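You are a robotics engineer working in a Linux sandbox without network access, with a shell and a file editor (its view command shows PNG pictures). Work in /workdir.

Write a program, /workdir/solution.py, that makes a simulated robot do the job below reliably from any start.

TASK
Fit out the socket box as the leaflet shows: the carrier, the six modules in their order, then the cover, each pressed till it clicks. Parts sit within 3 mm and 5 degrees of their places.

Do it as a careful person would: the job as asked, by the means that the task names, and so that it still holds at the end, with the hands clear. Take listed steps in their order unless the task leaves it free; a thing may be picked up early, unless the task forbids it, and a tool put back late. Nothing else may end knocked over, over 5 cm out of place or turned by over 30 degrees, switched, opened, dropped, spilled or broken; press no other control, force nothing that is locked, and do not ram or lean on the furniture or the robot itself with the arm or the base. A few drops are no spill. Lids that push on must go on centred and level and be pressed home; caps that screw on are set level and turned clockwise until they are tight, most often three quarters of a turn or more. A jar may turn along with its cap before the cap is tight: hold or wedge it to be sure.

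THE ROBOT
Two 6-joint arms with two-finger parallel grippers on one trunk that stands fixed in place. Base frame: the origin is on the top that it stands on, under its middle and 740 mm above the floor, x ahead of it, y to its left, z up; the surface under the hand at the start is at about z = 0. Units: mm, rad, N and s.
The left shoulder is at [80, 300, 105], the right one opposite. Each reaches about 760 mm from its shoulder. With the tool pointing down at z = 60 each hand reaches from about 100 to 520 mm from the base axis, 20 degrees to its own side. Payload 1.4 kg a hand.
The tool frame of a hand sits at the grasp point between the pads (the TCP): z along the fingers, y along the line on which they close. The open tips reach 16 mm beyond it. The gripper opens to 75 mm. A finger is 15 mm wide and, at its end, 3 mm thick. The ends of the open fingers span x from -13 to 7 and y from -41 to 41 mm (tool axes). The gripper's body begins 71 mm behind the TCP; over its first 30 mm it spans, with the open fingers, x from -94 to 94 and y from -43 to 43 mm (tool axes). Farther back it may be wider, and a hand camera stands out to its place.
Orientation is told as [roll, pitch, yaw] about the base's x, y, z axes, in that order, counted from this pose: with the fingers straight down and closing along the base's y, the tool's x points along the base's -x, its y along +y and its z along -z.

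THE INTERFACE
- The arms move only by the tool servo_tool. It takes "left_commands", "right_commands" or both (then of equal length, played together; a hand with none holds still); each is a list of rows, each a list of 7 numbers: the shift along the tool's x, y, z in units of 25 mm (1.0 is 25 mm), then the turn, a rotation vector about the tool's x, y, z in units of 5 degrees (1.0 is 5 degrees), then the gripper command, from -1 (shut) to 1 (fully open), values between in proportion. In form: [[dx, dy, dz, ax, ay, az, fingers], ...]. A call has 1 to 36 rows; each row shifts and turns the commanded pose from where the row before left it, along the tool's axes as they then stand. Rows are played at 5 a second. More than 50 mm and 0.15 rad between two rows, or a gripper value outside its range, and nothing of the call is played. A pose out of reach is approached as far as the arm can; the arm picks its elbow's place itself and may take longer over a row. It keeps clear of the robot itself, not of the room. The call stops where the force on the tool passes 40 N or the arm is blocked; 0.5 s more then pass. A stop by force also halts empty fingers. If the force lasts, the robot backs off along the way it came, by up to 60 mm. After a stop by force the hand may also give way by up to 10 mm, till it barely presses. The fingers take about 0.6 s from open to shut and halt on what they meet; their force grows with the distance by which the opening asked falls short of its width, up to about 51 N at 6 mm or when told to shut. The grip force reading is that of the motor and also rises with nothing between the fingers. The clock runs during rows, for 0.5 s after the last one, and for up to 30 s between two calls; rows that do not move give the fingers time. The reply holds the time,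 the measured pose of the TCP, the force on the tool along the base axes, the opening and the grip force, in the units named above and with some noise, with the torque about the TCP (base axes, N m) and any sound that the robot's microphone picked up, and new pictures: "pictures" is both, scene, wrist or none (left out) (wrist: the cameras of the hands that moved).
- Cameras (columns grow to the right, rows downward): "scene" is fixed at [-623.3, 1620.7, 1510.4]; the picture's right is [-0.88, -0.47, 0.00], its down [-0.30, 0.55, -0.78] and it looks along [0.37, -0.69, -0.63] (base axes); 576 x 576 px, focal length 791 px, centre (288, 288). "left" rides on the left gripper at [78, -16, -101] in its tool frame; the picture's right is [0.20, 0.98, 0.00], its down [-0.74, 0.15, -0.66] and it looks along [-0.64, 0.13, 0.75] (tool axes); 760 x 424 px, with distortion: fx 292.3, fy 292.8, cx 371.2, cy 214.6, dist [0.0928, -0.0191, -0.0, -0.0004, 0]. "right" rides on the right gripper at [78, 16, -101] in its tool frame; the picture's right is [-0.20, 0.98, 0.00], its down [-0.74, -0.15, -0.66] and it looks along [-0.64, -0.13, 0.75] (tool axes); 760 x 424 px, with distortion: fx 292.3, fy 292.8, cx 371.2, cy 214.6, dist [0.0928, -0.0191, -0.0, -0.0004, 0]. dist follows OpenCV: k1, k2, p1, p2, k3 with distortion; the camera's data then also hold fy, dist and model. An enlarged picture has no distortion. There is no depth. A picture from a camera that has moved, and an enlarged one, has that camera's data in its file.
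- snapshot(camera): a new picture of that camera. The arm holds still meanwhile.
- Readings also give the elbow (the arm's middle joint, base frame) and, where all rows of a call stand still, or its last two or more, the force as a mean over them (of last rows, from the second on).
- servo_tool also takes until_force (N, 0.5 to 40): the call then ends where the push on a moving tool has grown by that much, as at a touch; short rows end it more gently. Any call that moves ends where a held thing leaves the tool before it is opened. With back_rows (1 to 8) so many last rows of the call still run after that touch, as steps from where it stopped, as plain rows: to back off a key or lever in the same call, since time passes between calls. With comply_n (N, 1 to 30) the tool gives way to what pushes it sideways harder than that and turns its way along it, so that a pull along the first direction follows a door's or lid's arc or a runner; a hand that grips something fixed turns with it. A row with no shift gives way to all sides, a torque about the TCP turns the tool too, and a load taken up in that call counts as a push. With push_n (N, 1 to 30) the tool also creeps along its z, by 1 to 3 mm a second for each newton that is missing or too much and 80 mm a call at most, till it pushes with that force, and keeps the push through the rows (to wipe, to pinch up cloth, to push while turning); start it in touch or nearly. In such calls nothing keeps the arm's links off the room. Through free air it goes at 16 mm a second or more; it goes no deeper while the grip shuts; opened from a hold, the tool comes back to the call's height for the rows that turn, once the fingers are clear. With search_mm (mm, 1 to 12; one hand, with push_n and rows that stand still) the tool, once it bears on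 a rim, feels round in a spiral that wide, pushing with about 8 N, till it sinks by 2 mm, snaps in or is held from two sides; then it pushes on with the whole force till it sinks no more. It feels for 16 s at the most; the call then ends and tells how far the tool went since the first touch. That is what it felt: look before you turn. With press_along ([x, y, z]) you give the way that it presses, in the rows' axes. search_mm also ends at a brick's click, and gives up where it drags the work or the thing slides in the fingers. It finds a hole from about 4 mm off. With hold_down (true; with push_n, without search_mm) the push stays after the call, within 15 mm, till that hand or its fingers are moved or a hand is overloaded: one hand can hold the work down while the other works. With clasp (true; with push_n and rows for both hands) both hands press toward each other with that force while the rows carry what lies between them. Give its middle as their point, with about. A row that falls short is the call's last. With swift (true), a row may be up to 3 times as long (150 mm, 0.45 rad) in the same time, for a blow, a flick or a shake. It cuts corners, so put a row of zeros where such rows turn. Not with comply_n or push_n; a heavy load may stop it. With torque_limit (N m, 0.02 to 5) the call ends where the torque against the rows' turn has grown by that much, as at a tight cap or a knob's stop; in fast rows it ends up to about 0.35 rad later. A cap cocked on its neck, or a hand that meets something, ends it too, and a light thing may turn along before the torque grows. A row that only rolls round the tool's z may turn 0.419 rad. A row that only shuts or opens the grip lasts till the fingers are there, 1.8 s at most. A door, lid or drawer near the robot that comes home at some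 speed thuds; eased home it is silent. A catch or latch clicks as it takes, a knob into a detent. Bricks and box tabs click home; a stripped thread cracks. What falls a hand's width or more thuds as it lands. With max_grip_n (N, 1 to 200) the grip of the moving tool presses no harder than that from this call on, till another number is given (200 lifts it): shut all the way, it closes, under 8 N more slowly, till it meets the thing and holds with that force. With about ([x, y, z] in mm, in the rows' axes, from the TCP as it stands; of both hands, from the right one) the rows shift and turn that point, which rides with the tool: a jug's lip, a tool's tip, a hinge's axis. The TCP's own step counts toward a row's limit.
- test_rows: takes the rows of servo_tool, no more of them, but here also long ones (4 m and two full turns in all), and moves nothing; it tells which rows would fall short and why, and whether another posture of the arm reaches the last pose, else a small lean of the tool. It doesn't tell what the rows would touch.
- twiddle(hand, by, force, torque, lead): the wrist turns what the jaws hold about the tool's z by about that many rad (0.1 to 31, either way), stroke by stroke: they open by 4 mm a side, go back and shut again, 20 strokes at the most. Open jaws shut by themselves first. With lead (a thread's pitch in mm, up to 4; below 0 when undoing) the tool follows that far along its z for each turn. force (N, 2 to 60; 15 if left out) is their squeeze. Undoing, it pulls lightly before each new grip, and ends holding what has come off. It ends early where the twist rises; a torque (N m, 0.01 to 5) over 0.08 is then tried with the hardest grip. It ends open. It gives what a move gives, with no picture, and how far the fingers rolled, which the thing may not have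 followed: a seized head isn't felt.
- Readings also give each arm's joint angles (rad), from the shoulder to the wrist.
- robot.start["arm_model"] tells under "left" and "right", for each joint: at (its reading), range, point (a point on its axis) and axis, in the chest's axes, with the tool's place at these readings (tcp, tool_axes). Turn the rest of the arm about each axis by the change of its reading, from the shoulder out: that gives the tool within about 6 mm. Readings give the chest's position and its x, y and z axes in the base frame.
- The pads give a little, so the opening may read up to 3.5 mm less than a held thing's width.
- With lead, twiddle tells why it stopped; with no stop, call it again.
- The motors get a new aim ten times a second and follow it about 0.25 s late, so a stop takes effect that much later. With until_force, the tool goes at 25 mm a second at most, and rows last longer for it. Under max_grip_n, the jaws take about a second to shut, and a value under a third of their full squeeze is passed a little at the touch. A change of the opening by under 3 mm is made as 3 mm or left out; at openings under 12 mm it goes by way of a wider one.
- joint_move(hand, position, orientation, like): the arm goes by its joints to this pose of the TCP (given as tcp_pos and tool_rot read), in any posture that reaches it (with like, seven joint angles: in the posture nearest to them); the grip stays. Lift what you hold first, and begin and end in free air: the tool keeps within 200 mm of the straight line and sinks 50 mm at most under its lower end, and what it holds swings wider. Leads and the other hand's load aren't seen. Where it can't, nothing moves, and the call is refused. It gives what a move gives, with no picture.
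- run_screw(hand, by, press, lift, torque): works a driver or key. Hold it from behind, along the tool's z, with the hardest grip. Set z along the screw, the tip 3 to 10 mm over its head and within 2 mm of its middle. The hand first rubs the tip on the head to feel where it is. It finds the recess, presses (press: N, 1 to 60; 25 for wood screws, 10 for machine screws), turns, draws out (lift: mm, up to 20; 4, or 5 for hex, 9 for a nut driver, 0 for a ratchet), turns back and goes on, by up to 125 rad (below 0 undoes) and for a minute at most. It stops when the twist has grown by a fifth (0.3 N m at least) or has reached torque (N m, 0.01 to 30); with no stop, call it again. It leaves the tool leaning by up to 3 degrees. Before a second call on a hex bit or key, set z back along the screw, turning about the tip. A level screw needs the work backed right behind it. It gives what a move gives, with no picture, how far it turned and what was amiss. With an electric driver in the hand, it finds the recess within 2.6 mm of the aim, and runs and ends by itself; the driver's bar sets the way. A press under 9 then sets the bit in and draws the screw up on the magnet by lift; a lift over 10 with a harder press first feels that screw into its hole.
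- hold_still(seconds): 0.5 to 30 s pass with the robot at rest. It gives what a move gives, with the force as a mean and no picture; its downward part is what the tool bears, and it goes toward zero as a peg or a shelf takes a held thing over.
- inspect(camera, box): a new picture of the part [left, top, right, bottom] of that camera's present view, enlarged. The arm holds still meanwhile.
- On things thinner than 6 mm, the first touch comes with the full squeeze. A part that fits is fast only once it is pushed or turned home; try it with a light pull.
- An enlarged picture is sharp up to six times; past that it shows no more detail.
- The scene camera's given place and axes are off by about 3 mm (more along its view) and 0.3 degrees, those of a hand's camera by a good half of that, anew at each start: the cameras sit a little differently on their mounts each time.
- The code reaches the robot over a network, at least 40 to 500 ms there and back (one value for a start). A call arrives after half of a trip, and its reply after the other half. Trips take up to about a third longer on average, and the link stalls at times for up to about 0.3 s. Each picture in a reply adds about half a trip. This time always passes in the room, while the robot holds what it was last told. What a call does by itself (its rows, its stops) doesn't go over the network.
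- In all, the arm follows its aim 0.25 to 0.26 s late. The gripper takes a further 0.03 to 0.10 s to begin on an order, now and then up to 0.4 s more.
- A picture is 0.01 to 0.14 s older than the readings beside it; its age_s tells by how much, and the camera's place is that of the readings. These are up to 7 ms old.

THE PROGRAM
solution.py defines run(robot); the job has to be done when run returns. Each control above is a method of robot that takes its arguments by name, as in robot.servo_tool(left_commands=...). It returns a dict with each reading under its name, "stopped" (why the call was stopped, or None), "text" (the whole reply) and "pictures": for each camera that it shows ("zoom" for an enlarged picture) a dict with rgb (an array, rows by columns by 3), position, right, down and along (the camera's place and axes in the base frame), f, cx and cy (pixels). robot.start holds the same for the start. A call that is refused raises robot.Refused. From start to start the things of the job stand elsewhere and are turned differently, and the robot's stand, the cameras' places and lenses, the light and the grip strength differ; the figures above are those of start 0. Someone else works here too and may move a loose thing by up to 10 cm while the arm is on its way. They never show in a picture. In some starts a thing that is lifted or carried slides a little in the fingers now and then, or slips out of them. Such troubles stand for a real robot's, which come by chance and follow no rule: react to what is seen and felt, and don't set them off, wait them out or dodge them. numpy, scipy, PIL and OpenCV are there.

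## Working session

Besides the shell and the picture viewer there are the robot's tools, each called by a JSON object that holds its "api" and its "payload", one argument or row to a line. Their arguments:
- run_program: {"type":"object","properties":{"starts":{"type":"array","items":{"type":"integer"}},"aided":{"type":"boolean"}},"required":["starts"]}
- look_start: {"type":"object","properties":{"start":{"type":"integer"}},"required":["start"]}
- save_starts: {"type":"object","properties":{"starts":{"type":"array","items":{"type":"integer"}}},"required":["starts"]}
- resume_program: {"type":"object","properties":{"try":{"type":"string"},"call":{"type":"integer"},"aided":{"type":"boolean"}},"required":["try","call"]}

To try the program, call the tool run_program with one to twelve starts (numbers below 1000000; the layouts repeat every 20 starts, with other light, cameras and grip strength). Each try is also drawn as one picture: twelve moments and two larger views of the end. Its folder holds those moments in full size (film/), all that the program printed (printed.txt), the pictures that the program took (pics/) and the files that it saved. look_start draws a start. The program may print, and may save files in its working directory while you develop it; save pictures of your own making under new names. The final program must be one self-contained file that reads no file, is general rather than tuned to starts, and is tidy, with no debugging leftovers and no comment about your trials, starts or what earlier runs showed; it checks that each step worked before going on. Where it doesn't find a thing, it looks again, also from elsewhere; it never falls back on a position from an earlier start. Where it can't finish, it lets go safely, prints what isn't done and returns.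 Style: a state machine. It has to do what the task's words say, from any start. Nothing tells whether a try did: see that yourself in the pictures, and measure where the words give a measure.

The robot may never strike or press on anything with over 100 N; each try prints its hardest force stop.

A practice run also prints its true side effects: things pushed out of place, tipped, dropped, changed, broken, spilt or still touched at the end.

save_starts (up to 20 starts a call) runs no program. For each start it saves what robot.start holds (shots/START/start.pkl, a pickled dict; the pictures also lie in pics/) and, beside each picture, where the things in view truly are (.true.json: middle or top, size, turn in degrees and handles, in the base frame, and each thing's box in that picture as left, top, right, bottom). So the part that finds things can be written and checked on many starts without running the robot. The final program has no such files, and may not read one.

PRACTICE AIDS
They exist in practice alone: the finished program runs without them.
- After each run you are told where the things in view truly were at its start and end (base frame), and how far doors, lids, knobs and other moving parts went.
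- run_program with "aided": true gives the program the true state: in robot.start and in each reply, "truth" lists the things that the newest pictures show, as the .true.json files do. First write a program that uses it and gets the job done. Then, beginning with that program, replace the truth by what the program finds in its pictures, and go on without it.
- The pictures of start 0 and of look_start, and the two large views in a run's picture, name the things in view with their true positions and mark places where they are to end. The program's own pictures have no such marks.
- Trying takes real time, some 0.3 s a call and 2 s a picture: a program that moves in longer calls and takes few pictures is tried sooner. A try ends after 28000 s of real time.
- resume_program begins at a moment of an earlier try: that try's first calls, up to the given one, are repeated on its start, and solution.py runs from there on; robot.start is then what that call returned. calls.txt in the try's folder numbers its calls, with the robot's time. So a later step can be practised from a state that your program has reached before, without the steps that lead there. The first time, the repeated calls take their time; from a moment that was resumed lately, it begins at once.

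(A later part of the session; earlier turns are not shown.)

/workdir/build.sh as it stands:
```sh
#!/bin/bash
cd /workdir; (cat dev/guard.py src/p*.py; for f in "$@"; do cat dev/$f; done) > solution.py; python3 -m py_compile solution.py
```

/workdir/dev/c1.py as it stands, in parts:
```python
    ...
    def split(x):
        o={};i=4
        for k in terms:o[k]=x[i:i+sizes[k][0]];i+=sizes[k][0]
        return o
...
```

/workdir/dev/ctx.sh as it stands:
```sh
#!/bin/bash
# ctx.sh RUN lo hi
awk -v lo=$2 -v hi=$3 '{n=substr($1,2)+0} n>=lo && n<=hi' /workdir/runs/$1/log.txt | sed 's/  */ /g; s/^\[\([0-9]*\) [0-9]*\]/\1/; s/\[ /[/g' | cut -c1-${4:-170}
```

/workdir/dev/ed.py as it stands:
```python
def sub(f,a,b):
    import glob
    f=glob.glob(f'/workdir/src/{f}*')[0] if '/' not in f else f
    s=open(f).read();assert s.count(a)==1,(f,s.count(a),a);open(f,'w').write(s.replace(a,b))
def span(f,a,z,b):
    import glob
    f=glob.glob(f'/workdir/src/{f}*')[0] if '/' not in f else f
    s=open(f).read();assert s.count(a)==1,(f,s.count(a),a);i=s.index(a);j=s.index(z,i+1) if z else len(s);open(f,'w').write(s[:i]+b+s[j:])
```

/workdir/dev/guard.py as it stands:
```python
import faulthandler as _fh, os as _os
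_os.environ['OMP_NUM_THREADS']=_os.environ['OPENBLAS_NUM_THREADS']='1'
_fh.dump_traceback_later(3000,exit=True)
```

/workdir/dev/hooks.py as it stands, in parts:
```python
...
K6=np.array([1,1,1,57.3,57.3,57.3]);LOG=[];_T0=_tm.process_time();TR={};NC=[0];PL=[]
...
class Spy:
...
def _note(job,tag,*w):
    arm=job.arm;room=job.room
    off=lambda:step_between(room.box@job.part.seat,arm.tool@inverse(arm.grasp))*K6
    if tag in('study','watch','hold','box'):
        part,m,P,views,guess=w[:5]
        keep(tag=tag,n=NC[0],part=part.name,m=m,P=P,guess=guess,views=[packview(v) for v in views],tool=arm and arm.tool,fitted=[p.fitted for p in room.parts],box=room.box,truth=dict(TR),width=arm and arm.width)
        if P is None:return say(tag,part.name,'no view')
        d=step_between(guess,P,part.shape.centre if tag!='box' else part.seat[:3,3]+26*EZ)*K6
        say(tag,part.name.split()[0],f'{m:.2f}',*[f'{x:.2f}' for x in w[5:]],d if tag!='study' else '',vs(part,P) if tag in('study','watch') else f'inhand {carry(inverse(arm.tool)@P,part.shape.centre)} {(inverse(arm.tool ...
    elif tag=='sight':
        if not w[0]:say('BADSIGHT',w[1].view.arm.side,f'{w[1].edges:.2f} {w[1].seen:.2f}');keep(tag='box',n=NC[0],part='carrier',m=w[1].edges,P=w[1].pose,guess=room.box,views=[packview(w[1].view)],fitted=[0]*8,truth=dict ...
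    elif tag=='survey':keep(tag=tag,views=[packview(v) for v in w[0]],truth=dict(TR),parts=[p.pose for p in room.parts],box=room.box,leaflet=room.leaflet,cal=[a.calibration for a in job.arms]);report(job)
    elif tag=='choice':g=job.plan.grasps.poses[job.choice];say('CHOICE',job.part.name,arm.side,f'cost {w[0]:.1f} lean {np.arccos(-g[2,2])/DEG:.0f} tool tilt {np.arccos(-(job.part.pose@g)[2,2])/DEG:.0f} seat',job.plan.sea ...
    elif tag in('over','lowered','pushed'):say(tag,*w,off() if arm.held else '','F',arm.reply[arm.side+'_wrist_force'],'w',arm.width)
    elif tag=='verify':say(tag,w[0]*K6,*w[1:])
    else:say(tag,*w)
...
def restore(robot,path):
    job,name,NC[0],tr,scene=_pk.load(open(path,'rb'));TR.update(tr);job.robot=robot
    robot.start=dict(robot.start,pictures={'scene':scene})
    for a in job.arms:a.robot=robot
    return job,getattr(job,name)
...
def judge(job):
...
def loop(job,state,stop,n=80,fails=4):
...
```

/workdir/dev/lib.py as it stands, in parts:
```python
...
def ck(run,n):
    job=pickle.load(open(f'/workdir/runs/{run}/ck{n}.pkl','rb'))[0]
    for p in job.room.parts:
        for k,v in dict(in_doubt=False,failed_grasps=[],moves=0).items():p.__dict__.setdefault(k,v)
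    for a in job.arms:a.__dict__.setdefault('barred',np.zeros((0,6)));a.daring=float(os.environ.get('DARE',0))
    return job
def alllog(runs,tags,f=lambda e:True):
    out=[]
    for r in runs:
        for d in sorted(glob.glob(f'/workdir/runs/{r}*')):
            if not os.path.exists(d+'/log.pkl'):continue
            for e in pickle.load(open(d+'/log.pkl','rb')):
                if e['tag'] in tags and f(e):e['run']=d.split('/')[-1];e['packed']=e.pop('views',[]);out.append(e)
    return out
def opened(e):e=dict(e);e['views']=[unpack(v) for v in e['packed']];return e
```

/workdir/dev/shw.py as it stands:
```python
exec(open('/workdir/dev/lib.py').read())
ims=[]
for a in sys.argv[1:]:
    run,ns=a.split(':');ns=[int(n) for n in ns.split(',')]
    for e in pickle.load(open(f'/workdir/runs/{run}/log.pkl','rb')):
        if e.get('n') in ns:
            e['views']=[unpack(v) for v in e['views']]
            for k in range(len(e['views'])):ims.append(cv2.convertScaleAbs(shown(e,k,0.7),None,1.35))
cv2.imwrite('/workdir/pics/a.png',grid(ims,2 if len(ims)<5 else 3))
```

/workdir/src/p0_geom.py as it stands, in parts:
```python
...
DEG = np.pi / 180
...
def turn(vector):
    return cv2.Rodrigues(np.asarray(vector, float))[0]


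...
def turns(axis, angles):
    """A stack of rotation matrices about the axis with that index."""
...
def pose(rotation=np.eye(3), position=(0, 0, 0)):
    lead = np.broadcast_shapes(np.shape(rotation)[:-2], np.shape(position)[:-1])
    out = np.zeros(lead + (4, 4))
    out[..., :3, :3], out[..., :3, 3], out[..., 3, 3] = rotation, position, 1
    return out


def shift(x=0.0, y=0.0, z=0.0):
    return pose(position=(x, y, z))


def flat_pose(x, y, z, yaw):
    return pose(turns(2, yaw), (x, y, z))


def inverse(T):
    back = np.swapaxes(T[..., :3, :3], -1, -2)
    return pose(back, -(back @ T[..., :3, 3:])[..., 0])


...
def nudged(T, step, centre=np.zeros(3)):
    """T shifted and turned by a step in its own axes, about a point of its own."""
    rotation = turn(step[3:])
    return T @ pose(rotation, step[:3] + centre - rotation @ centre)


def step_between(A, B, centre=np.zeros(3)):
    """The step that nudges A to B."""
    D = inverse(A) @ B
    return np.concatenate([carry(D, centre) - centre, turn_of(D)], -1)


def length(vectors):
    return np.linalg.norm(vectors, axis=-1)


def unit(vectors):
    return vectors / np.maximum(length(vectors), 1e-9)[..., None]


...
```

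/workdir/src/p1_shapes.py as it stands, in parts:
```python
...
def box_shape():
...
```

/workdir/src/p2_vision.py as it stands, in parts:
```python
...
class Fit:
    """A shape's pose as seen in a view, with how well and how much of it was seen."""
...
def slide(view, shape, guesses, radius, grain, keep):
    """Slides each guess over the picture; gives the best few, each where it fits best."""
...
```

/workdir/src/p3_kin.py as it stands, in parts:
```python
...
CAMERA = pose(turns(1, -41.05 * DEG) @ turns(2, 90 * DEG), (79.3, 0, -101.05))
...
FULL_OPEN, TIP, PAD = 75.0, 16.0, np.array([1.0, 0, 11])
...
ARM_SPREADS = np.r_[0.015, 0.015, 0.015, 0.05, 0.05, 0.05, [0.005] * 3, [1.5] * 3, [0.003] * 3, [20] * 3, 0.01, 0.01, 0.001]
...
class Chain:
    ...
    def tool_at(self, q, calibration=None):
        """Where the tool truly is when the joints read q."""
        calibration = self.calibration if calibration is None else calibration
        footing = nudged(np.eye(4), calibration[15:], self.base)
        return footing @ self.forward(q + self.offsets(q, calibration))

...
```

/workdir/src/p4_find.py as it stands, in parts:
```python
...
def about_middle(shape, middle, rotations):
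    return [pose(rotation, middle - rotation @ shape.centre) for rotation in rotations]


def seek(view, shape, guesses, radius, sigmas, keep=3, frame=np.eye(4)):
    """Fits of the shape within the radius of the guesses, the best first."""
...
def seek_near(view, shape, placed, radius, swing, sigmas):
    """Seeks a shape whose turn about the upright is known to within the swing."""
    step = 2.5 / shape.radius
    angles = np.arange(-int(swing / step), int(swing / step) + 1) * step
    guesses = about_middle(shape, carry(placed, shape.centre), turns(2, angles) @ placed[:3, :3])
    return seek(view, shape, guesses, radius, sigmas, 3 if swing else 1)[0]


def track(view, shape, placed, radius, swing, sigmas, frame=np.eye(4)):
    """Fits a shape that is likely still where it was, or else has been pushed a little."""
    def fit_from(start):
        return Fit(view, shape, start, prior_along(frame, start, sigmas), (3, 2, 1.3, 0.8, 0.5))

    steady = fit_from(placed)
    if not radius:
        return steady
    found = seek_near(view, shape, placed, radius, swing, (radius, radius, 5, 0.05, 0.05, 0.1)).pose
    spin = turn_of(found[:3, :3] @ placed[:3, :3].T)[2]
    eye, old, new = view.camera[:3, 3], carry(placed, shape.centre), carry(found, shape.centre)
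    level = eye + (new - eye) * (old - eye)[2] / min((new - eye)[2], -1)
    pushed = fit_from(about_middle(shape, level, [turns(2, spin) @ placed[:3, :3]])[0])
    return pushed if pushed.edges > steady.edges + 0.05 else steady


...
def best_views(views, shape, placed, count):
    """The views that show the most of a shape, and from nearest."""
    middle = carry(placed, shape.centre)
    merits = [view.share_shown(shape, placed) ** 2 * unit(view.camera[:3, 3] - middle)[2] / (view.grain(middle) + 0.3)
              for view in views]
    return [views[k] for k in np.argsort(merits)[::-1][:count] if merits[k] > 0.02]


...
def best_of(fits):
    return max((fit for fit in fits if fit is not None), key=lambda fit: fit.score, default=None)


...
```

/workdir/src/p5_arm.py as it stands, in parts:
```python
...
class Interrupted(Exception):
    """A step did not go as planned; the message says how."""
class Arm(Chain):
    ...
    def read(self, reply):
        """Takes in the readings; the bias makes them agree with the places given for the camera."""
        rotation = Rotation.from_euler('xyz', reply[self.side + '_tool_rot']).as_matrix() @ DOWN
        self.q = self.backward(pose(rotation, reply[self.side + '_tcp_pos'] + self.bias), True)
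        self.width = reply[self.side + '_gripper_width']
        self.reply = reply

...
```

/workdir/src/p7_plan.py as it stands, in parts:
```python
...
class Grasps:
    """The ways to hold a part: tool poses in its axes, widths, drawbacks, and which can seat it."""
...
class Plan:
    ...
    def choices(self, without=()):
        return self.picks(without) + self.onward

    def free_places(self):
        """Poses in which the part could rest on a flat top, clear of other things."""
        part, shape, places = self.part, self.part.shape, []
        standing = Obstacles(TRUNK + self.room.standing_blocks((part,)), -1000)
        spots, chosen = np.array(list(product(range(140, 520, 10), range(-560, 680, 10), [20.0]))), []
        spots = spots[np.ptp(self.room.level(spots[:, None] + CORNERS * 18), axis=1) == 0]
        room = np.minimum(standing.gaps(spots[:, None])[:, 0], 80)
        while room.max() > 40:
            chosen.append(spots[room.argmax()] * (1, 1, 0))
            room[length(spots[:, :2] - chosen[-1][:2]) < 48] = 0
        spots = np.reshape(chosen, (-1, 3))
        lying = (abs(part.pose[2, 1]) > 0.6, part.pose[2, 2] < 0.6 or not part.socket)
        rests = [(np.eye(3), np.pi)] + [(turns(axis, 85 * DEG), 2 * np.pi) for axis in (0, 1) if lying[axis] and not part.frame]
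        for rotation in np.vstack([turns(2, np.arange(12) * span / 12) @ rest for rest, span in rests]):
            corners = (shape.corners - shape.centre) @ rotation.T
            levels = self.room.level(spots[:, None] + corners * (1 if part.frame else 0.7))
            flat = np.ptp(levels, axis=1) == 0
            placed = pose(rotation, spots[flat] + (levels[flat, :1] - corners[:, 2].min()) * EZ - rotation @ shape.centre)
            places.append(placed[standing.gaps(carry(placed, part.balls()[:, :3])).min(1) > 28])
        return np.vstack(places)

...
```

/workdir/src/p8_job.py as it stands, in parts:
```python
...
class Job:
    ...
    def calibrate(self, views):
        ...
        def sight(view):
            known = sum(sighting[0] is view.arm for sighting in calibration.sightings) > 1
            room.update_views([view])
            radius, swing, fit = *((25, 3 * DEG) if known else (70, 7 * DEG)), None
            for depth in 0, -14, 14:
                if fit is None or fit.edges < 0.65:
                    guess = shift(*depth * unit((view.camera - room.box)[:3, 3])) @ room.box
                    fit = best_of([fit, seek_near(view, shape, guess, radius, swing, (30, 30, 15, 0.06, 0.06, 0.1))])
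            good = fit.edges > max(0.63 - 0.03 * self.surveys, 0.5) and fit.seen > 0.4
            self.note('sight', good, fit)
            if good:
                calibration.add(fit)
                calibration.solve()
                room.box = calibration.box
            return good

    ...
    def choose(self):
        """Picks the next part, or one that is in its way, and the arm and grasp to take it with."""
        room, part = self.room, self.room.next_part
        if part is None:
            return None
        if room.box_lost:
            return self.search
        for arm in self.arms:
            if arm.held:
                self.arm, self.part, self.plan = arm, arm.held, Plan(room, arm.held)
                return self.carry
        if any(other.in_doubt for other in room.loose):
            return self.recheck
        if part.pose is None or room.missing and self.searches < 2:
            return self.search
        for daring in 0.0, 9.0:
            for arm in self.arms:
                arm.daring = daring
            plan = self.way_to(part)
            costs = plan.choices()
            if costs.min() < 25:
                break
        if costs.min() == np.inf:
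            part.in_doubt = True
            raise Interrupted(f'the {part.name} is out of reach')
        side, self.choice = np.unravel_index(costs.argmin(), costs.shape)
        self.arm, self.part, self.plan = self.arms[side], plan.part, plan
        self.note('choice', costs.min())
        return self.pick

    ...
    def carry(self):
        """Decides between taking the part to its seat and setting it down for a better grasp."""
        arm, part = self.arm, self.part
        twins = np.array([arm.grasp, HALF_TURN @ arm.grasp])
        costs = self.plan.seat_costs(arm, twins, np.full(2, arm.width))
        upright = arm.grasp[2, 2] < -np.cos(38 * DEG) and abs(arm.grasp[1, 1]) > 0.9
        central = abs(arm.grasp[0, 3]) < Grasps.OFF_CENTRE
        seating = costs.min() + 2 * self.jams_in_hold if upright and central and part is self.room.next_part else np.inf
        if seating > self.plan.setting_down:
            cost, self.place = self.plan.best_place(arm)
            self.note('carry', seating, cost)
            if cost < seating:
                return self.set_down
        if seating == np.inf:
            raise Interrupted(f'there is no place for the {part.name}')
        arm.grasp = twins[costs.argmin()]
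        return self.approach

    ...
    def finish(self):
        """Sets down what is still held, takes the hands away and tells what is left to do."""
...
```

```bash
cd /workdir; cat > /tmp/t.py <<'E'
exec(open('/workdir/dev/lib.py').read())
import re
rows=[]
for d in sorted(glob.glob('/workdir/runs/03[3457]_*')):
    lines=open(d+'/log.txt').read().split('\n')
    st=[(int(l[1:].split()[0]),l.split('== ')[1].split()[0]) for l in lines if '== ' in l]
    for k,(n,s) in enumerate(st):
        if s=='lower' and os.path.exists(f'{d}/ck{n}.pkl'):
            job=ck(d.split('/')[-1],n);a=job.arm
            if a.held is None or a.held.frame:continue
            nxt=[x[1] for x in st[k+1:k+4]]
            bad='jam' if 'recover' in nxt[:2] else 'tap' if 'tap' in nxt else ''
            rows.append((carry(a.grasp,PAD),np.arccos(-a.grasp[2,2])/DEG*np.sign(a.grasp[2,0]),bad,d[-11:],n,a.held.name))
P=np.array([r[0] for r in rows]);print(len(P),np.percentile(P,[0,1,5,50,95,99,100],axis=0).T)
for r in rows:
    if r[2] or abs(r[0][0])>4 or abs(r[0][2]-33)>4:print(*r[:1],round(r[1]),*r[2:])
E
python3 /tmp/t.py; dev/ctx.sh 037_start121 455 500 150
```

```text
268 [[-9.6  -4.54 -1.28  0.01  1.18  1.76  2.18]
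 [-0.86 -0.72 -0.53 -0.1   0.49  0.64  0.97]
 [30.84 31.09 31.67 33.31 35.32 38.41 40.57]]
[-0.8  -0.24 40.57] -10  033_start58 630 red socket
[-0.82 -0.32 39.38] -9  033_start71 220 white socket
[ 1.17 -0.35 38.28] -20  033_start71 489 red socket
[-2.18  0.26 33.39] -9 tap 033_start78 308 black rocker
[ 0.99 -0.19 33.29] -10 jam 035_start81 655 blue dimmer
[-9.6  -0.41 35.02] -26 jam 035_start94 383 black rocker
[-9.34 -0.33 34.87] -26 jam 035_start94 405 black rocker
[-9.47 -0.37 34.94] -26 jam 035_start94 431 black rocker
[-0.7   0.13 31.06] -10 tap 035_start95 376 black rocker
[-1.69 -0.86 38.39] -32  37_start116 194 white socket
[-0.23 -0.02 32.19] -8 tap 37_start119 269 black rocker
[-0.64 -0.12 34.3 ] -10 jam 37_start121 481 green pilot light
[-0.23 -0.5  38.45] -8  37_start123 571 red socket
455 hold green 0.80 0.79 [-0.1 0. -0.1 0. 0. -0. ] inhand [4.3 -0.1 25.3] [0.3 -57.3 0.1]
455 == steer 
457 box green 0.60 [-0.2 0.1 1.8 -0.4 0.1 -0. ] 
457 over [0.1 0.9 1. ] [0.7 0.9 42.3 0.7 -0.4 0. ] F [6.0, 6.1, 4.3] w 44.0
458 box green 0.60 [-0. -0.1 -0.1 0. -0. 0. ] 
458 over [0.1 0.9 15.7] [0.7 0.9 42.4 0.7 -0.4 -0.1] F [6.0, 6.1, 4.3] w 44.0
464 box green 0.59 [-0.2 2.2 0.3 -0.1 0. -0.2] 
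464 over [0.4 2.3 1.1] [0.2 -2.3 26.1 -0.2 0.3 0.1] F [-1.9, -1.3, -4.0] w 44.0
477 box green 0.59 [0.3 -1.3 -0.5 0. -0. 0.3] 
477 over [0.2 1.1 0.6] [0.7 1. 26.5 -0. 0.6 -0.2] F [1.5, 2.3, 0.4] w 44.0
479 box green 0.59 [0. -0.8 -0. -0. -0. 0.1] 
479 over [0.2 1.1 0.5] [0.7 1.1 26.7 0. 0.6 -0.2] F [-0.2, -0.9, -2.2] w 44.0
481 box green 0.58 [-0.1 -0.9 0.1 0. 0. 0. ] 
481 over [0. 0.4 0.3] [0.6 0.4 26.9 -0.2 0.6 -0. ] F [-2.0, -2.4, -4.0] w 44.0
481 == lower 
482 lowered False [2.6 0.6 21.1 0. 1.6 -0.2] F [2.3, 2.2, 15.4] w 44.0
483 INTERRUPTED the green pilot light did not go in
483 == recover 
483 == choose 
483 == carry 
483 == approach 
486 box green 0.60 [0.2 2.1 -1. 0.3 -0. -0.2] 
487 hold green 0.80 0.80 [-0. 0. -0. -0. -0.1 0.1] inhand [4.3 -0.1 25.3] [0.3 -57.3 0. ]
487 == steer 
489 box green 0.61 [-0.1 -1.5 0.9 -0.3 0.1 0. ] 
489 over [0.3 2.4 2.3] [0.8 2.4 45.2 0.4 -0. 0.3] F [6.3, 6.5, 3.4] w 44.0
491 box green 0.60 [-0. -0.7 -0.3 -0.1 0. 0. ] 
491 over [0.4 1.6 15.9] [0.3 1.6 42.9 0.1 -0. -0.2] F [3.6, 4.6, 2.7] w 44.0
497 box green 0.59 [-0.2 0.8 -0.1 -0. -0. 0. ] 
497 over [0.2 1.3 0.2] [0.8 -1.3 26.9 0.1 0.3 0.2] F [-0.7, -0.4, 0.8] w 44.0
500 box green 0.59 [0.4 1.3 -0.3 -0. -0. -0.1] 
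500 over [0.2 1.4 1. ] [0.4 -1.4 26.1 0.1 0.3 0.2] F [1.8, 2.5, 2.4] w 44.0
```

```bash
cd /workdir; python3 dev/shw.py 037_start121:458,464,477,481; dev/ctx.sh 037_start121 500 540 150; grep -n -A12 "== verify" runs/037_start121/log.txt | grep -B3 -A6 "== tap" | cut -c1-150 | head -40
```

```text
500 box green 0.59 [0.4 1.3 -0.3 -0. -0. -0.1] 
500 over [0.2 1.4 1. ] [0.4 -1.4 26.1 0.1 0.3 0.2] F [1.8, 2.5, 2.4] w 44.0
503 box green 0.59 [0.2 0.8 0.6 0. 0. -0.1] 
503 over [0.1 1. 1.1] [0.6 -1. 26. 0.2 0.3 0.1] F [2.0, 3.2, 0.2] w 44.0
506 box green 0.58 [-0.2 -1.1 0.2 0. 0. 0.1] 
506 over [0.3 0.5 0.8] [0.9 0.5 26.3 0.1 0.3 -0.1] F [0.7, 0.6, -1.7] w 44.0
506 == lower 
507 lowered False [-0.8 -0.4 6.7 -0.1 0.7 -0.1] F [2.4, 2.8, 7.6] w 44.0
507 == press green pilot light
508 pushed 8 False [-0.3 0.4 4.2 0.1 0.5 -0.2] F [0.3, 1.0, 12.5] w 44.0
509 TEXT None heard: snap
509 pushed 14 True [-0.1 0.5 -3.7 0.1 0.1 -0.2] F [0.3, 0.9, 16.7] w 44.0
510 lowered True [-1. 0.9 -1.3 0.1 0.4 -0.2] F [-1.1, -1.6, 0.0] w 44.0
512 == verify green pilot light
513 == choose 
513 CHOICE blue dimmer right cost 7.9 lean 50 tool tilt 35 seat inf
513 == pick 
517 watch blue 0.80 [-0. -1.3 -1.4 -0.3 0.8 0. ] [2.5 -1.7 -0. ] tilt 86/85 yaw -1
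520 watch blue 0.79 [0.3 -0.7 0.3 -0.2 -0.1 -0.1] [2. -1.1 -0.3] tilt 86/85 yaw -2
526 down [0.7 0.2 1. ]
527 grip 44.0 44.5
529 hold blue 0.78 0.35 [-1.6 -0.1 -0.9 -0. 0.4 0.1] inhand [-6.9 -0.1 18.5] [-0. -57.3 0. ]
529 == carry 
529 carry inf 6.648001275209803
529 == set_down 
533 hold blue 0.69 0.44 [3.3 0.4 -1.9 0. -7.5 0. ] inhand [-6.3 -0.5 22.3] [-0.1 -57.3 0. ]
539 watch blue 0.78 [-8.2 0.5 1.7 -0.5 -1.5 0.2] [0.1 -1.9 1.1] tilt 3/0 yaw 0
539 == choose 
539 CHOICE blue dimmer right cost 0.6 lean 10 tool tilt 7 seat 0.3372406830470801
539 == pick 
54-[166 54] box carrier 0.75 [-0.4 -0.5  0.3 -0.   0.  -0.1] 
55-[167 54] watch carrier 0.73 [ 1.7 -0.7  3.9  1.4 -1.5  0. ] [ 0.  -0.5  2.4] tilt 2/2 yaw -0
56-[167 54] verify [ 2.3  0.   3.5  1.5 -1.5  0.1]
57-[167 54] == tap 
58-[174 54] pushed 8 False  F [-0.6, -1.2, 11.3] w 19.6
59-[175 54] pushed 14 False  F [1.8, -2.3, 18.6] w 19.6
60-[176 54] pushed 20 False  F [1.8, -2.1, 24.0] w 19.6
61-[177 54] pushed 26 False  F [1.9, -1.5, 28.4] w 19.6
62-[178 54] pushed 32 False  F [1.0, -1.6, 32.9] w 19.6
63:[181 54] == verify carrier
64-[182 54] box carrier 0.74 [-2.3  0.8 -0.1  0.1  0.   0.2] 
65-[183 55] watch carrier 0.72 [-0.3  0.6  3.6  1.4 -1.4  0.3] [2.2 0.8 2.4] tilt 2/2 yaw 0
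66-[183 55] verify [ 2.2  0.   3.7  1.3 -1.5  0.1]
67-[183 55] == tap 
68-[189 55] pushed 8 False  F [0.4, -0.5, 10.8] w 20.0
69-[190 55] pushed 14 False  F [1.1, -3.1, 17.4] w 20.0
70-[191 55] pushed 20 False  F [0.9, -0.9, 22.4] w 20.0
71-[192 55] pushed 26 False  F [2.2, -0.8, 26.6] w 20.0
72-[193 55] pushed 32 False  F [0.6, -0.9, 31.7] w 20.0
73:[196 55] == verify carrier
```

View /workdir/pics/a.png

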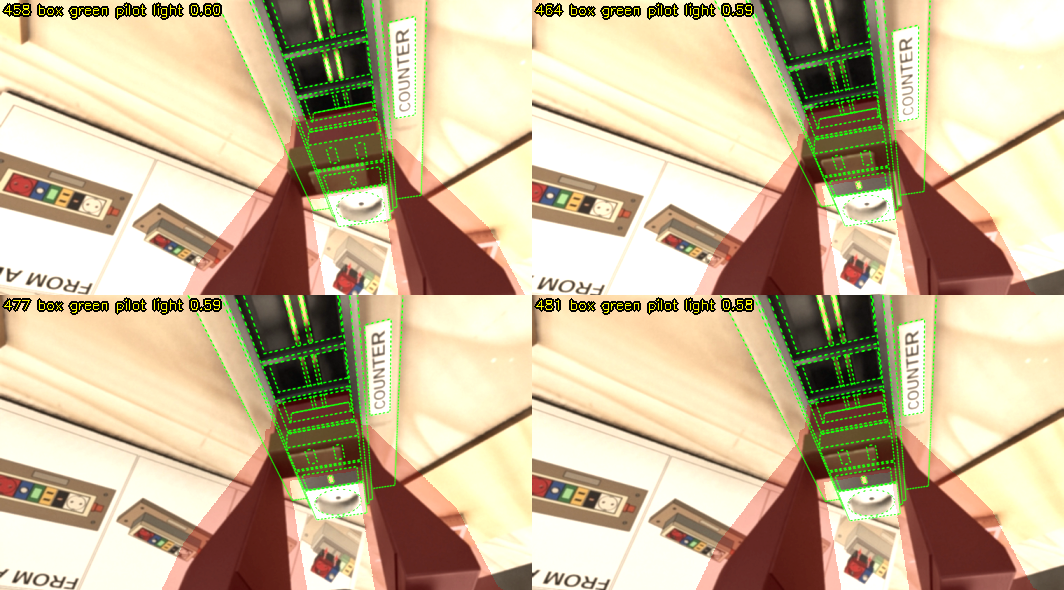

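```bash
cd /workdir; cat > dev/t_sight.py <<'E'
exec(open('/workdir/dev/lib.py').read())
shape=box_shape();rng=np.random.default_rng(0);res={};errs=[]
class A(Chain):
    def __init__(s,side):
        super().__init__(side);s.given_mount=flat_pose(0,0,0,-s.sign*11.72*DEG)@CAMERA
    def cam(s,q,c):return nudged(s.tool_at(q,c),c[9:15])@s.given_mount
arms={s:A(s) for s in('left','right')}
S=(30,30,15,.06,.06,.1)
def old(v,box):return seek_near(v,shape,box,70,7*DEG,S)
def drawn(v,box,n,keep,k=1.):
    a=v.arm
    g=[box]+[v.camera@inverse(a.cam(v.joints,rng.normal(size=len(ARM_SPREADS))*ARM_SPREADS*k))@box for _ in range(n)]
    return g
def new(v,box,n,keep,again=0):
    mid=carry(box,shape.centre);eye=v.camera[:3,3];ray=unit(mid-eye)
    G=[box]+[about_middle(shape,mid+ray*rng.normal()*15,[turn(rng.normal(size=3)*2*DEG+ray*rng.normal()*3.5*DEG)@box[:3,:3]])[0] for _ in range(n)]
    f=seek(v,shape,G,70,S,keep)[0]
    for _ in range(again):
        if f.edges>.7:break
        mid=carry(f.pose,shape.centre)
        G=[about_middle(shape,mid+ray*rng.normal()*10,[turn(rng.normal(size=3)*2*DEG)@f.pose[:3,:3]])[0] for _ in range(n)]
        f=best_of([f,seek(v,shape,G,20,S,keep)[0]])
    return f
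M={'old':old,'new60':lambda v,b:new(v,b,60,4),'new60a':lambda v,b:new(v,b,60,4,2),'new150':lambda v,b:new(v,b,150,6,2)}
tm={}
for e in alllog(sys.argv[1:],['survey']):
    V=opened(e)['views']
    for v in V:v.arm=arms[v.arm]
    for side,a in arms.items():
        for v in best_views([v for v in V if v.arm is a],shape,e['box'],4):
            cal=v.camera;true=Fit(v,shape,e['box'],(3,3,3,.01,.01,.01),(3,2,1,.6))
            if true.seen<.4:continue
            v.camera=a.cam(v.joints,np.zeros(len(ARM_SPREADS)));want=v.camera@inverse(cal)@true.pose
            box=nudged(e['box'],np.r_[rng.normal(size=2)*10,0,0,0,rng.normal()*2*DEG])
            errs.append(np.r_[length(want[:3,3]-v.camera[:3,3])-length(box[:3,3]-v.camera[:3,3]),true.edges])
            for k,m in M.items():
                t=time.time();f=m(v,box);tm[k]=tm.get(k,0)+time.time()-t
                d=step_between(want,f.pose,shape.centre);res.setdefault(k,[]).append((f.edges,length(d[:3])<3 and length(d[3:])<1.2*DEG))
errs=np.array(errs);print(len(errs),'depth sd',errs[:,0].std(),'true edges',np.percentile(errs[:,1],[0,2,10,50,90]))
for k,r in res.items():
    r=np.array(r);print(k,'right',r[:,1].mean().round(2),'accepted right',((r[:,0]>.6)&(r[:,1]>0)).mean().round(2),'accepted wrong',((r[:,0]>.6)&(r[:,1]==0)).mean().round(2),'t',round(tm[k]/len(r),2))
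E
python3 dev/t_sight.py 037 & python3 dev/t_sight.py 035 > /tmp/o2; wait; cat /tmp/o2
```

```text
71 depth sd 7.372361247191783 true edges [0.51 0.55 0.6  0.7  0.75]
old right 0.52 accepted right 0.51 accepted wrong 0.13 t 0.13
new60 right 0.52 accepted right 0.51 accepted wrong 0.06 t 0.2
new60a right 0.72 accepted right 0.69 accepted wrong 0.04 t 0.38
new150 right 0.62 accepted right 0.58 accepted wrong 0.04 t 0.6
72 depth sd 6.754929827916456 true edges [0.55 0.56 0.59 0.7  0.75]
old right 0.64 accepted right 0.6 accepted wrong 0.07 t 0.13
new60 right 0.47 accepted right 0.42 accepted wrong 0.07 t 0.19
new60a right 0.62 accepted right 0.6 accepted wrong 0.07 t 0.37
new150 right 0.68 accepted right 0.64 accepted wrong 0.1 t 0.59
```

```bash
cd /workdir; python3 - <<'E'
s=open('dev/t_sight.py').read()
i=s.index("M={");j=s.index("\n",i)
s=s[:i]+'''def ils(v,box,rounds,n,keep,sd,sr,rad=12):
    f=old(v,box)
    for _ in range(rounds):
        mid=carry(f.pose,shape.centre);ray=unit(mid-v.camera[:3,3])
        G=[about_middle(shape,mid+ray*rng.normal()*sd,[turn(rng.normal(size=3)*sr*DEG)@f.pose[:3,:3]])[0] for _ in range(n)]
        f=best_of([f,seek(v,shape,G,rad,S,keep)[0]])
    return f
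def wide(v,box):
    f=old(v,box)
    return best_of([f]+[Fit(v,shape,f.pose,S,r) for r in((12,9,7,5,4,3,2,1.5,1,.5),(7,6,5,4,3,2,1.5,1,.5),(4,4,3,3,2,1.5,1,.5))])
def both(v,box):
    f=old(v,box)
    for _ in range(3):
        mid=carry(f.pose,shape.centre);ray=unit(mid-v.camera[:3,3])
        G=[about_middle(shape,mid+ray*rng.normal()*10,[turn(rng.normal(size=3)*1.5*DEG)@f.pose[:3,:3]])[0] for _ in range(30)]
        f=best_of([f,seek(v,shape,G,25,S,3)[0]]+[Fit(v,shape,f.pose,S,r) for r in((12,9,7,5,4,3,2,1.5,1,.5),(6,5,4,3,2,1.5,1,.5))])
    return f
M={'wide':wide,'ils3':lambda v,b:ils(v,b,3,30,3,10,1.5),'ils3r':lambda v,b:ils(v,b,3,30,3,10,1.5,30),'ils3b':lambda v,b:ils(v,b,3,30,3,10,2.5,30),'ils6':lambda v,b:ils(v,b,6,30,3,10,2,30),'both':both}'''+s[j:]
open('dev/t_sight2.py','w').write(s)
E
python3 dev/t_sight2.py 037 & python3 dev/t_sight2.py 035 > /tmp/o2; wait; cat /tmp/o2
```

```text
71 depth sd 6.333759277565814 true edges [0.51 0.55 0.6  0.7  0.75]
wide right 0.79 accepted right 0.75 accepted wrong 0.01 t 0.27
ils3 right 0.8 accepted right 0.73 accepted wrong 0.0 t 0.45
ils3r right 0.79 accepted right 0.76 accepted wrong 0.0 t 0.47
ils3b right 0.75 accepted right 0.73 accepted wrong 0.0 t 0.47
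ils6 right 0.79 accepted right 0.79 accepted wrong 0.01 t 0.81
both right 0.82 accepted right 0.79 accepted wrong 0.03 t 0.76
72 depth sd 7.256578360085236 true edges [0.55 0.56 0.59 0.7  0.75]
wide right 0.69 accepted right 0.64 accepted wrong 0.11 t 0.27
ils3 right 0.72 accepted right 0.69 accepted wrong 0.1 t 0.44
ils3r right 0.74 accepted right 0.69 accepted wrong 0.1 t 0.46
ils3b right 0.75 accepted right 0.71 accepted wrong 0.08 t 0.47
ils6 right 0.71 accepted right 0.69 accepted wrong 0.1 t 0.81
both right 0.83 accepted right 0.75 accepted wrong 0.08 t 0.75
```

```bash
cd /workdir; python3 - <<'E'
s=open('dev/t_sight2.py').read()
s=s.replace("for k,m in M.items():","for k,m in [('both',both)]:")
s=s.replace("1.2*DEG))\n","1.2*DEG))\n                if not res[k][-1][1]:print(e['run'],side,'%.2f true %.2f seen %.2f'%(f.edges,true.edges,true.seen),d*K6,step_between(want,box,shape.centre)*K6)\n")
open('/tmp/t.py','w').write(s)
E
python3 /tmp/t.py 037 & python3 /tmp/t.py 035 > /tmp/o2; wait; cat /tmp/o2
```

```text
037_start113 right 0.52 true 0.63 seen 0.68 [ -9.52  -1.12 -15.28   4.66  -0.93   0.25] [19.98 20.   -9.48  3.16 -1.55  1.71]
037_start115 right 0.54 true 0.64 seen 0.69 [-3.73 -0.31 -4.18  4.   -1.39  1.32] [ 20.96 -14.76   9.1   -1.23  -2.44   2.18]
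037_start120 right 0.60 true 0.60 seen 0.64 [ 0.27  1.07 -0.29  1.12  0.82  0.81] [18.09  0.99 -9.39 -2.17  0.87 -1.16]
037_start121 left 0.56 true 0.64 seen 0.72 [ -7.68  14.6  -20.48  -4.68   1.96   1.99] [-7.15 -3.44 -0.04 -0.25  0.23 -2.03]
037_start122 left 0.54 true 0.68 seen 0.58 [-15.34   2.88 -13.24  -4.3   -1.42  -0.72] [-10.11  44.2   12.52   3.01   2.65  -3.32]
037_start122 right 0.59 true 0.62 seen 0.65 [ 0.38 19.75  7.11 19.54  1.57 -1.53] [ 8.39 11.8  -5.17  3.95  1.85  7.81]
037_start124 left 0.53 true 0.58 seen 1.00 [-0.06  5.78  0.27  5.54 -0.15  0.18] [-2.9   8.08  3.09  0.3   1.07  2.26]
71 depth sd 7.491303917111056 true edges [0.51 0.55 0.6  0.7  0.75]
both right 0.9 accepted right 0.83 accepted wrong 0.01 t 0.8
035_start90 left 0.68 true 0.68 seen 0.42 [-0.05 -1.19 -1.13 -0.02 -0.93  1.  ] [-2.48 11.06 -2.12 -0.57  2.15 -3.8 ]
035_start91 left 0.70 true 0.73 seen 0.71 [19.39  0.08 -0.2   0.04  0.3   0.16] [ 20.73 -25.64  -2.61  -2.12  -1.34  -3.75]
035_start91 right 0.59 true 0.59 seen 0.48 [ 0.59  2.92 -0.21  1.34 -0.57 -0.38] [19.   11.26 -1.21 -1.12 -0.8  -0.37]
035_start92 left 0.77 true 0.67 seen 0.87 [-8.66  0.16 -0.25  0.17 -0.75 -0.3 ] [-9.27 17.8   5.52 -0.81  2.23 -3.3 ]
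035_start92 left 0.73 true 0.74 seen 0.67 [ 6.95 -0.02  0.05  0.01  0.13  0.06] [ 5.71 -6.78 -1.47 -1.77  1.5  -0.37]
035_start92 right 0.64 true 0.58 seen 0.96 [-2.74 -1.68 -1.34 -0.33 -0.52  0.58] [-11.12  23.81 -23.8    4.06  -2.21   2.11]
035_start92 right 0.62 true 0.65 seen 0.64 [21.97 29.41 16.14  2.53  0.34 -0.33] [ 12.61  25.02 -21.44   2.4   -2.54  -0.24]
035_start93 left 0.59 true 0.72 seen 0.77 [-1.44  1.85 -5.18 -3.47  0.46  0.6 ] [-3.88 21.89 10.3   1.96 -2.13  5.14]
035_start93 right 0.51 true 0.64 seen 0.68 [ -9.86  -0.48 -14.51   5.27  -0.94   0.27] [ 0.8  10.55 -9.53  3.53 -1.73  1.03]
035_start94 right 0.42 true 0.56 seen 0.70 [ 39.51 -23.71  16.52  -3.29  -2.41  -3.08] [-25.31 -33.32   3.71  -1.52   2.94  -0.57]
035_start95 left 0.69 true 0.69 seen 0.55 [ 0.45 -0.92  1.35 -0.25 -1.06 -0.63] [-23.33 -13.58  -8.32  -3.7    2.9   -0.89]
72 depth sd 6.855425241896497 true edges [0.55 0.56 0.59 0.7  0.75]
both right 0.85 accepted right 0.78 accepted wrong 0.1 t 0.8
```

```bash
cd /workdir; python3 - <<'E'
s=open('dev/t_sight2.py').read()
i=s.index("M={");j=s.index("\n",i)
s=s[:i]+'''def far(v,box,rounds,alt,R,rad=70):
    best=old(v,box)
    for k in range(rounds):
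        if best.edges>.72:break
        c=box if k%2 and alt else best.pose
        G=[nudged(c,rng.normal(size=6)*(7,7,7,2*DEG,2*DEG,3*DEG),shape.centre) for _ in range(30)]
        best=best_of([best]+[Fit(v,shape,s,S,r) for s in [best.pose]+slide(v,shape,G,rad,1.3,2) for r in R])
    return best
W=(12,9,7,5,4,3,2,1.5,1,.5);N=(6,5,4,3,2,1.5,1,.5);X=(4,2.6,1.6,.9,.5)
M={'altWN':lambda v,b:far(v,b,4,1,(W,N)),'WN':lambda v,b:far(v,b,4,0,(W,N)),'altW':lambda v,b:far(v,b,4,1,(W,)),'altN':lambda v,b:far(v,b,4,1,(N,)),'altWX':lambda v,b:far(v,b,4,1,(W,X))}'''+s[j:]
s=s.replace("length(d[:3])<3 and length(d[3:])<1.2*DEG","length(d[:3])<3 and length(d[3:])<1.2*DEG or f.edges>true.edges-.01")
open('dev/t_sight3.py','w').write(s)
E
python3 dev/t_sight3.py 037 & python3 dev/t_sight3.py 035 > /tmp/o2; wait; cat /tmp/o2
```

```text
71 depth sd 6.871206695954347 true edges [0.51 0.55 0.6  0.7  0.75]
altWN right 0.92 accepted right 0.86 accepted wrong 0.03 t 1.2
WN right 0.87 accepted right 0.83 accepted wrong 0.01 t 1.19
altW right 0.93 accepted right 0.85 accepted wrong 0.03 t 0.86
altN right 0.89 accepted right 0.83 accepted wrong 0.01 t 0.69
altWX right 0.92 accepted right 0.85 accepted wrong 0.01 t 1.04
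72 depth sd 7.13200261017325 true edges [0.55 0.56 0.59 0.7  0.75]
altWN right 0.93 accepted right 0.85 accepted wrong 0.01 t 1.14
WN right 0.9 accepted right 0.85 accepted wrong 0.01 t 1.14
altW right 0.93 accepted right 0.83 accepted wrong 0.01 t 0.84
altN right 0.92 accepted right 0.85 accepted wrong 0.03 t 0.66
altWX right 0.92 accepted right 0.85 accepted wrong 0.01 t 1.02
```

```bash
cd /workdir; cat > /tmp/e.py <<'E'
exec(open('/workdir/dev/ed.py').read())
sub('p4','''def track(view''','''def seek_widely(view, shape, placed, radius, swing, rng):
    """Seeks a large shape whose tilt and depth are unsure too: from guesses strewn round the pose and round the best fit."""
    sigmas, spreads = (30, 30, 15, 0.06, 0.06, 0.1), (7, 7, 7, 2 * DEG, 2 * DEG, 3 * DEG)
    best = seek_near(view, shape, placed, radius, swing, sigmas)
    for k in range(4):
        if best.edges < 0.72:
            guesses = [nudged(placed if k % 2 else best.pose, step, shape.centre) for step in rng.normal(size=(30, 6)) * spreads]
            starts = [best.pose] + slide(view, shape, guesses, radius, 1.3, 2)
            best = best_of([best] + [Fit(view, shape, start, sigmas, (12, 9, 7, 5, 4, 3, 2, 1.5, 1, 0.5)) for start in starts])
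    return best


def track(view''')
span('p8','            radius, swing, fit = *(','            good = fit.edges','''            fit = seek_widely(view, shape, room.box, 30 if known else 70, (3 if known else 7) * DEG, self.rng)
''')
sub('p7','''    def free_places(self):''','''    def with_nips(self):
        """A plan that takes a module near its edges, only to move it to where it can be held better."""
        plan, grasps, shape, rng = copy(self), copy(self.grasps), self.part.shape, np.random.default_rng(0)
        index = np.repeat(np.nonzero((self.part.pose @ grasps.poses)[:, 2, 2] < -0.4)[0], 60)
        steps = pose(turns(1, rng.uniform(-5, 5, len(index)) * DEG), rng.uniform(-18, 18, (len(index), 3)) * (1, 0, 1))
        pads = grasps.poses[index] @ shift(*PAD) @ steps
        depths = (shape.half - np.abs(pads[:, :3, 3] - shape.centre)).min(1)
        fine = depths > 3.5
        grasps.poses, grasps.widths = pads[fine] @ shift(*-PAD), grasps.widths[index[fine]]
        grasps.drawbacks = grasps.drawbacks[index[fine]] + 30 / depths[fine]
        plan.grasps, plan.onward = grasps, self.onward.min() + 2 * self.setting_down
        return plan

    def free_places(self):''')
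span('p8','''        if costs.min() == np.inf:
            part.in_doubt = True''','        side, self.choice','''        if costs.min() > 40 and not plan.part.frame:
            plan = min(plan, plan.with_nips(), key=lambda plan: plan.choices().min())
            costs = plan.choices()
        if costs.min() == np.inf:
            part.in_doubt = True
            raise Interrupted(f'the {part.name} is out of reach')
''')
sub('p8','''        central = abs(arm.grasp[0, 3]) < Grasps.OFF_CENTRE
''','''        central = abs(carry(arm.grasp, PAD)[0]) < (Grasps.OFF_CENTRE if part.frame else 0.45 * part.shape.half[0])
''')
sub('/workdir/dev/hooks.py',"seat',job.plan.seating[job.arms.index(arm),job.choice])","seat',job.plan.seating[job.arms.index(arm),job.choice] if np.ndim(job.plan.onward) else ('NIP',carry(g,PAD)))")
E
python3 /tmp/e.py; cat dev/x6.py; grep -n "^503 \|^504 " runs/037_start120/calls.txt
```

```text
def run(robot):
    job,state=restore(Spy(robot),'/workdir/runs/028_start58/ck439.pkl');arm=job.arm
    say('q',arm.q*57.3,'aim-q',(arm.aim-arm.q)*57.3,'lag',arm.lag*57.3)
    job.note('lowered','start');tr(job)
    job.robot.inspect(camera='right',box=[200,60,560,260])
    for h in(25,23,21,19,15):
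        arm.line(job.over_seat(h),4);job.note('lowered',h);tr(job);say('q',arm.q*57.3,'aim-q',(arm.aim-arm.q)*57.3)
    job.robot.inspect(camera='right',box=[200,60,560,260])
503:503 920.5 s inspect
504:504 925.8 s servo_tool
```

```bash
cd /workdir; cat > dev/x7.py <<'E'
def run(robot):
    job,state=restore(Spy(robot),'/workdir/runs/037_start120/ck503.pkl')
    loop(job,state,lambda job,state:False,60,5);job.finish();judge(job)
E
./build.sh hooks.py x7.py
```

```text
(no output)
```

{"api": "resume_program", "payload": {
  "try": "037_start120",
  "call": 503,
  "aided": true
}}

```text
start 120: the program ran to its end; ended at 1115 s after 131 calls; force stops 0; side effects: none; picture: runs/038_start120/film.png
truly, at the start (base frame, mm): socket box middle [244.0, 71.0, 29.0], turned -44.0 degrees; carrier frame middle [175.0, 425.0, 16.0], turned -20.0 degrees; white power socket middle [302.0, -226.0, 28.0], turned 18.0 degrees; black rocker module middle [367.0, -287.0, 20.0], turned -16.0 degrees; yellow charger module middle [267.0, -337.0, 20.0], turned -159.0 degrees; green pilot light middle [383.0, -189.0, 20.0], turned 91.0 degrees; blue dimmer module middle [173.0, -153.0, 17.0], turned -180.0 degrees; red power socket middle [173.0, -259.0, 25.0], turned -178.0 degrees; cover frame middle [324.0, 377.0, 19.0], turned -94.0 degrees; socket module board middle [286.0, -246.0, 5.0], turned -90.0 degrees; socket cover board middle [272.0, 381.0, 5.0], turned -94.0 degrees; socket strip leaflet middle [518.0, 85.0, 133.0], turned -91.0 degrees
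truly, at the end (base frame, mm): socket box middle [244.0, 71.0, 29.0], turned -44.0 degrees; carrier frame middle [244.0, 71.0, 59.0], turned -44.0 degrees; white power socket middle [193.0, 120.0, 61.0], turned -44.0 degrees; black rocker module middle [218.0, 96.0, 62.0], turned -44.0 degrees; yellow charger module middle [235.0, 79.0, 61.0], turned -44.0 degrees; green pilot light middle [252.0, 63.0, 62.0], turned -44.0 degrees; blue dimmer module middle [269.0, 47.0, 64.0], turned 136.0 degrees; red power socket middle [295.0, 23.0, 61.0], turned 137.0 degrees; cover frame middle [244.0, 71.0, 68.0], turned 136.0 degrees; socket cover board middle [272.0, 381.0, 5.0], turned -94.0 degrees; socket module board middle [286.0, -246.0, 5.0], turned -90.0 degrees
517 pick stopped in row 4 (right hand): the arm was blocked (arm near the robot's body); the comman
520 pick stopped in row 2 (right hand): the arm was blocked (arm near the robot's body); the comman
All parts are fitted.
JUDGE ok 11111111 states {'pick': 5, 'set_down': 1, 'approach': 2}
```

```bash
cd /workdir; dev/ctx.sh 038_start120 500 560 260
```

```text
503 == recover 
504 == choose 
504 == recheck 
509 study red 0.75 [0.2 0.2 0.5] tilt 1/0 yaw 1
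509 == choose 
509 CHOICE red socket right cost 20.0 lean 45 tool tilt 45 seat ('NIP', array([-0. , -16.6, 30.5]))
509 == pick 
513 watch red 0.72 [0. -0.3 1.2 -0.1 0.3 -0.1] [0.2 -0.1 1.7] tilt 0/0 yaw 1
517 TEXT stopped in row 4 (right hand): the arm was blocked (arm near the robot's body); the commanded pose is now the measured one stopped in row 4 (right hand): the arm was blocked (arm near the robot's body); the commanded pose is now the measured one
517 INTERRUPTED stopped in row 4 (right hand): the arm was blocked (arm near the robot's body); the commanded pose is now the measured one
517 == recover 
518 TEXT None right hand would fall short: row 6 (row 6: joint 4 at its end (1 is at the shoulder); short by 4.0 mm and 0.0 rad; no clear posture reaches the last pose from here)
518 == choose 
518 CHOICE red socket right cost 23.0 lean 38 tool tilt 38 seat ('NIP', array([-0. , -17.8, 25.3]))
518 == pick 
518 REFUSED joint_move it found no way there; nothing moved
520 TEXT stopped in row 2 (right hand): the arm was blocked (arm near the robot's body); the commanded pose is now the measured one stopped in row 2 (right hand): the arm was blocked (arm near the robot's body); the commanded pose is now the measured one
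520 INTERRUPTED stopped in row 2 (right hand): the arm was blocked (arm near the robot's body); the commanded pose is now the measured one
520 == recover 
521 TEXT None right hand would fall short: row 3, 4, 5, 6 (row 3: the arm would meet the robot's body; short by 6.0 mm and 0.0 rad; no clear posture reaches the last pose from here)
521 == choose 
521 CHOICE red socket right cost 25.5 lean 35 tool tilt 35 seat ('NIP', array([17.7, 0. , 23.2]))
521 == pick 
526 watch red 0.77 [-0.5 -0.7 1.8 0.9 -0.2 -0.3] [-0.2 -0.9 3.4] tilt 1/0 yaw 1
531 watch red 0.78 [-0.1 0.5 -0.5 0.5 0.4 -0.2] [-0.4 -0.4 3. ] tilt 1/0 yaw 0
536 down [0. 0.4 0.3]
537 grip 44.5 44.5
540 hold red 0.77 0.57 [0.9 -0.2 -0. -0.2 -0.3 0. ] inhand [12.8 0.2 24.1] [-0.2 57.3 0.1]
540 == carry 
540 carry inf 6.366381177848195
540 == set_down 
544 hold red 0.79 0.77 [-0.3 -0.2 -0.3 -0.6 0.9 -0. ] inhand [12.9 0. 24.5] [-0.2 57.3 0.7]
550 watch red 0.74 [-0.6 0.2 -2. 0.2 1. -0.6] [0.9 -1. -0.8] tilt 2/0 yaw -1
550 == choose 
550 CHOICE red socket left cost 0.7 lean 10 tool tilt 8 seat 0.2759357847695362
550 == pick 
555 watch red 0.74 [-0.2 -2.2 0.8 -0.6 -1.5 0.3] [-1.2 -1.9 -0. ] tilt 0/0 yaw -0
560 watch red 0.75 [-0. -0.9 0.9 -0.1 0.2 -0.2] [-2. -2.4 0.9] tilt 0/0 yaw -1
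```

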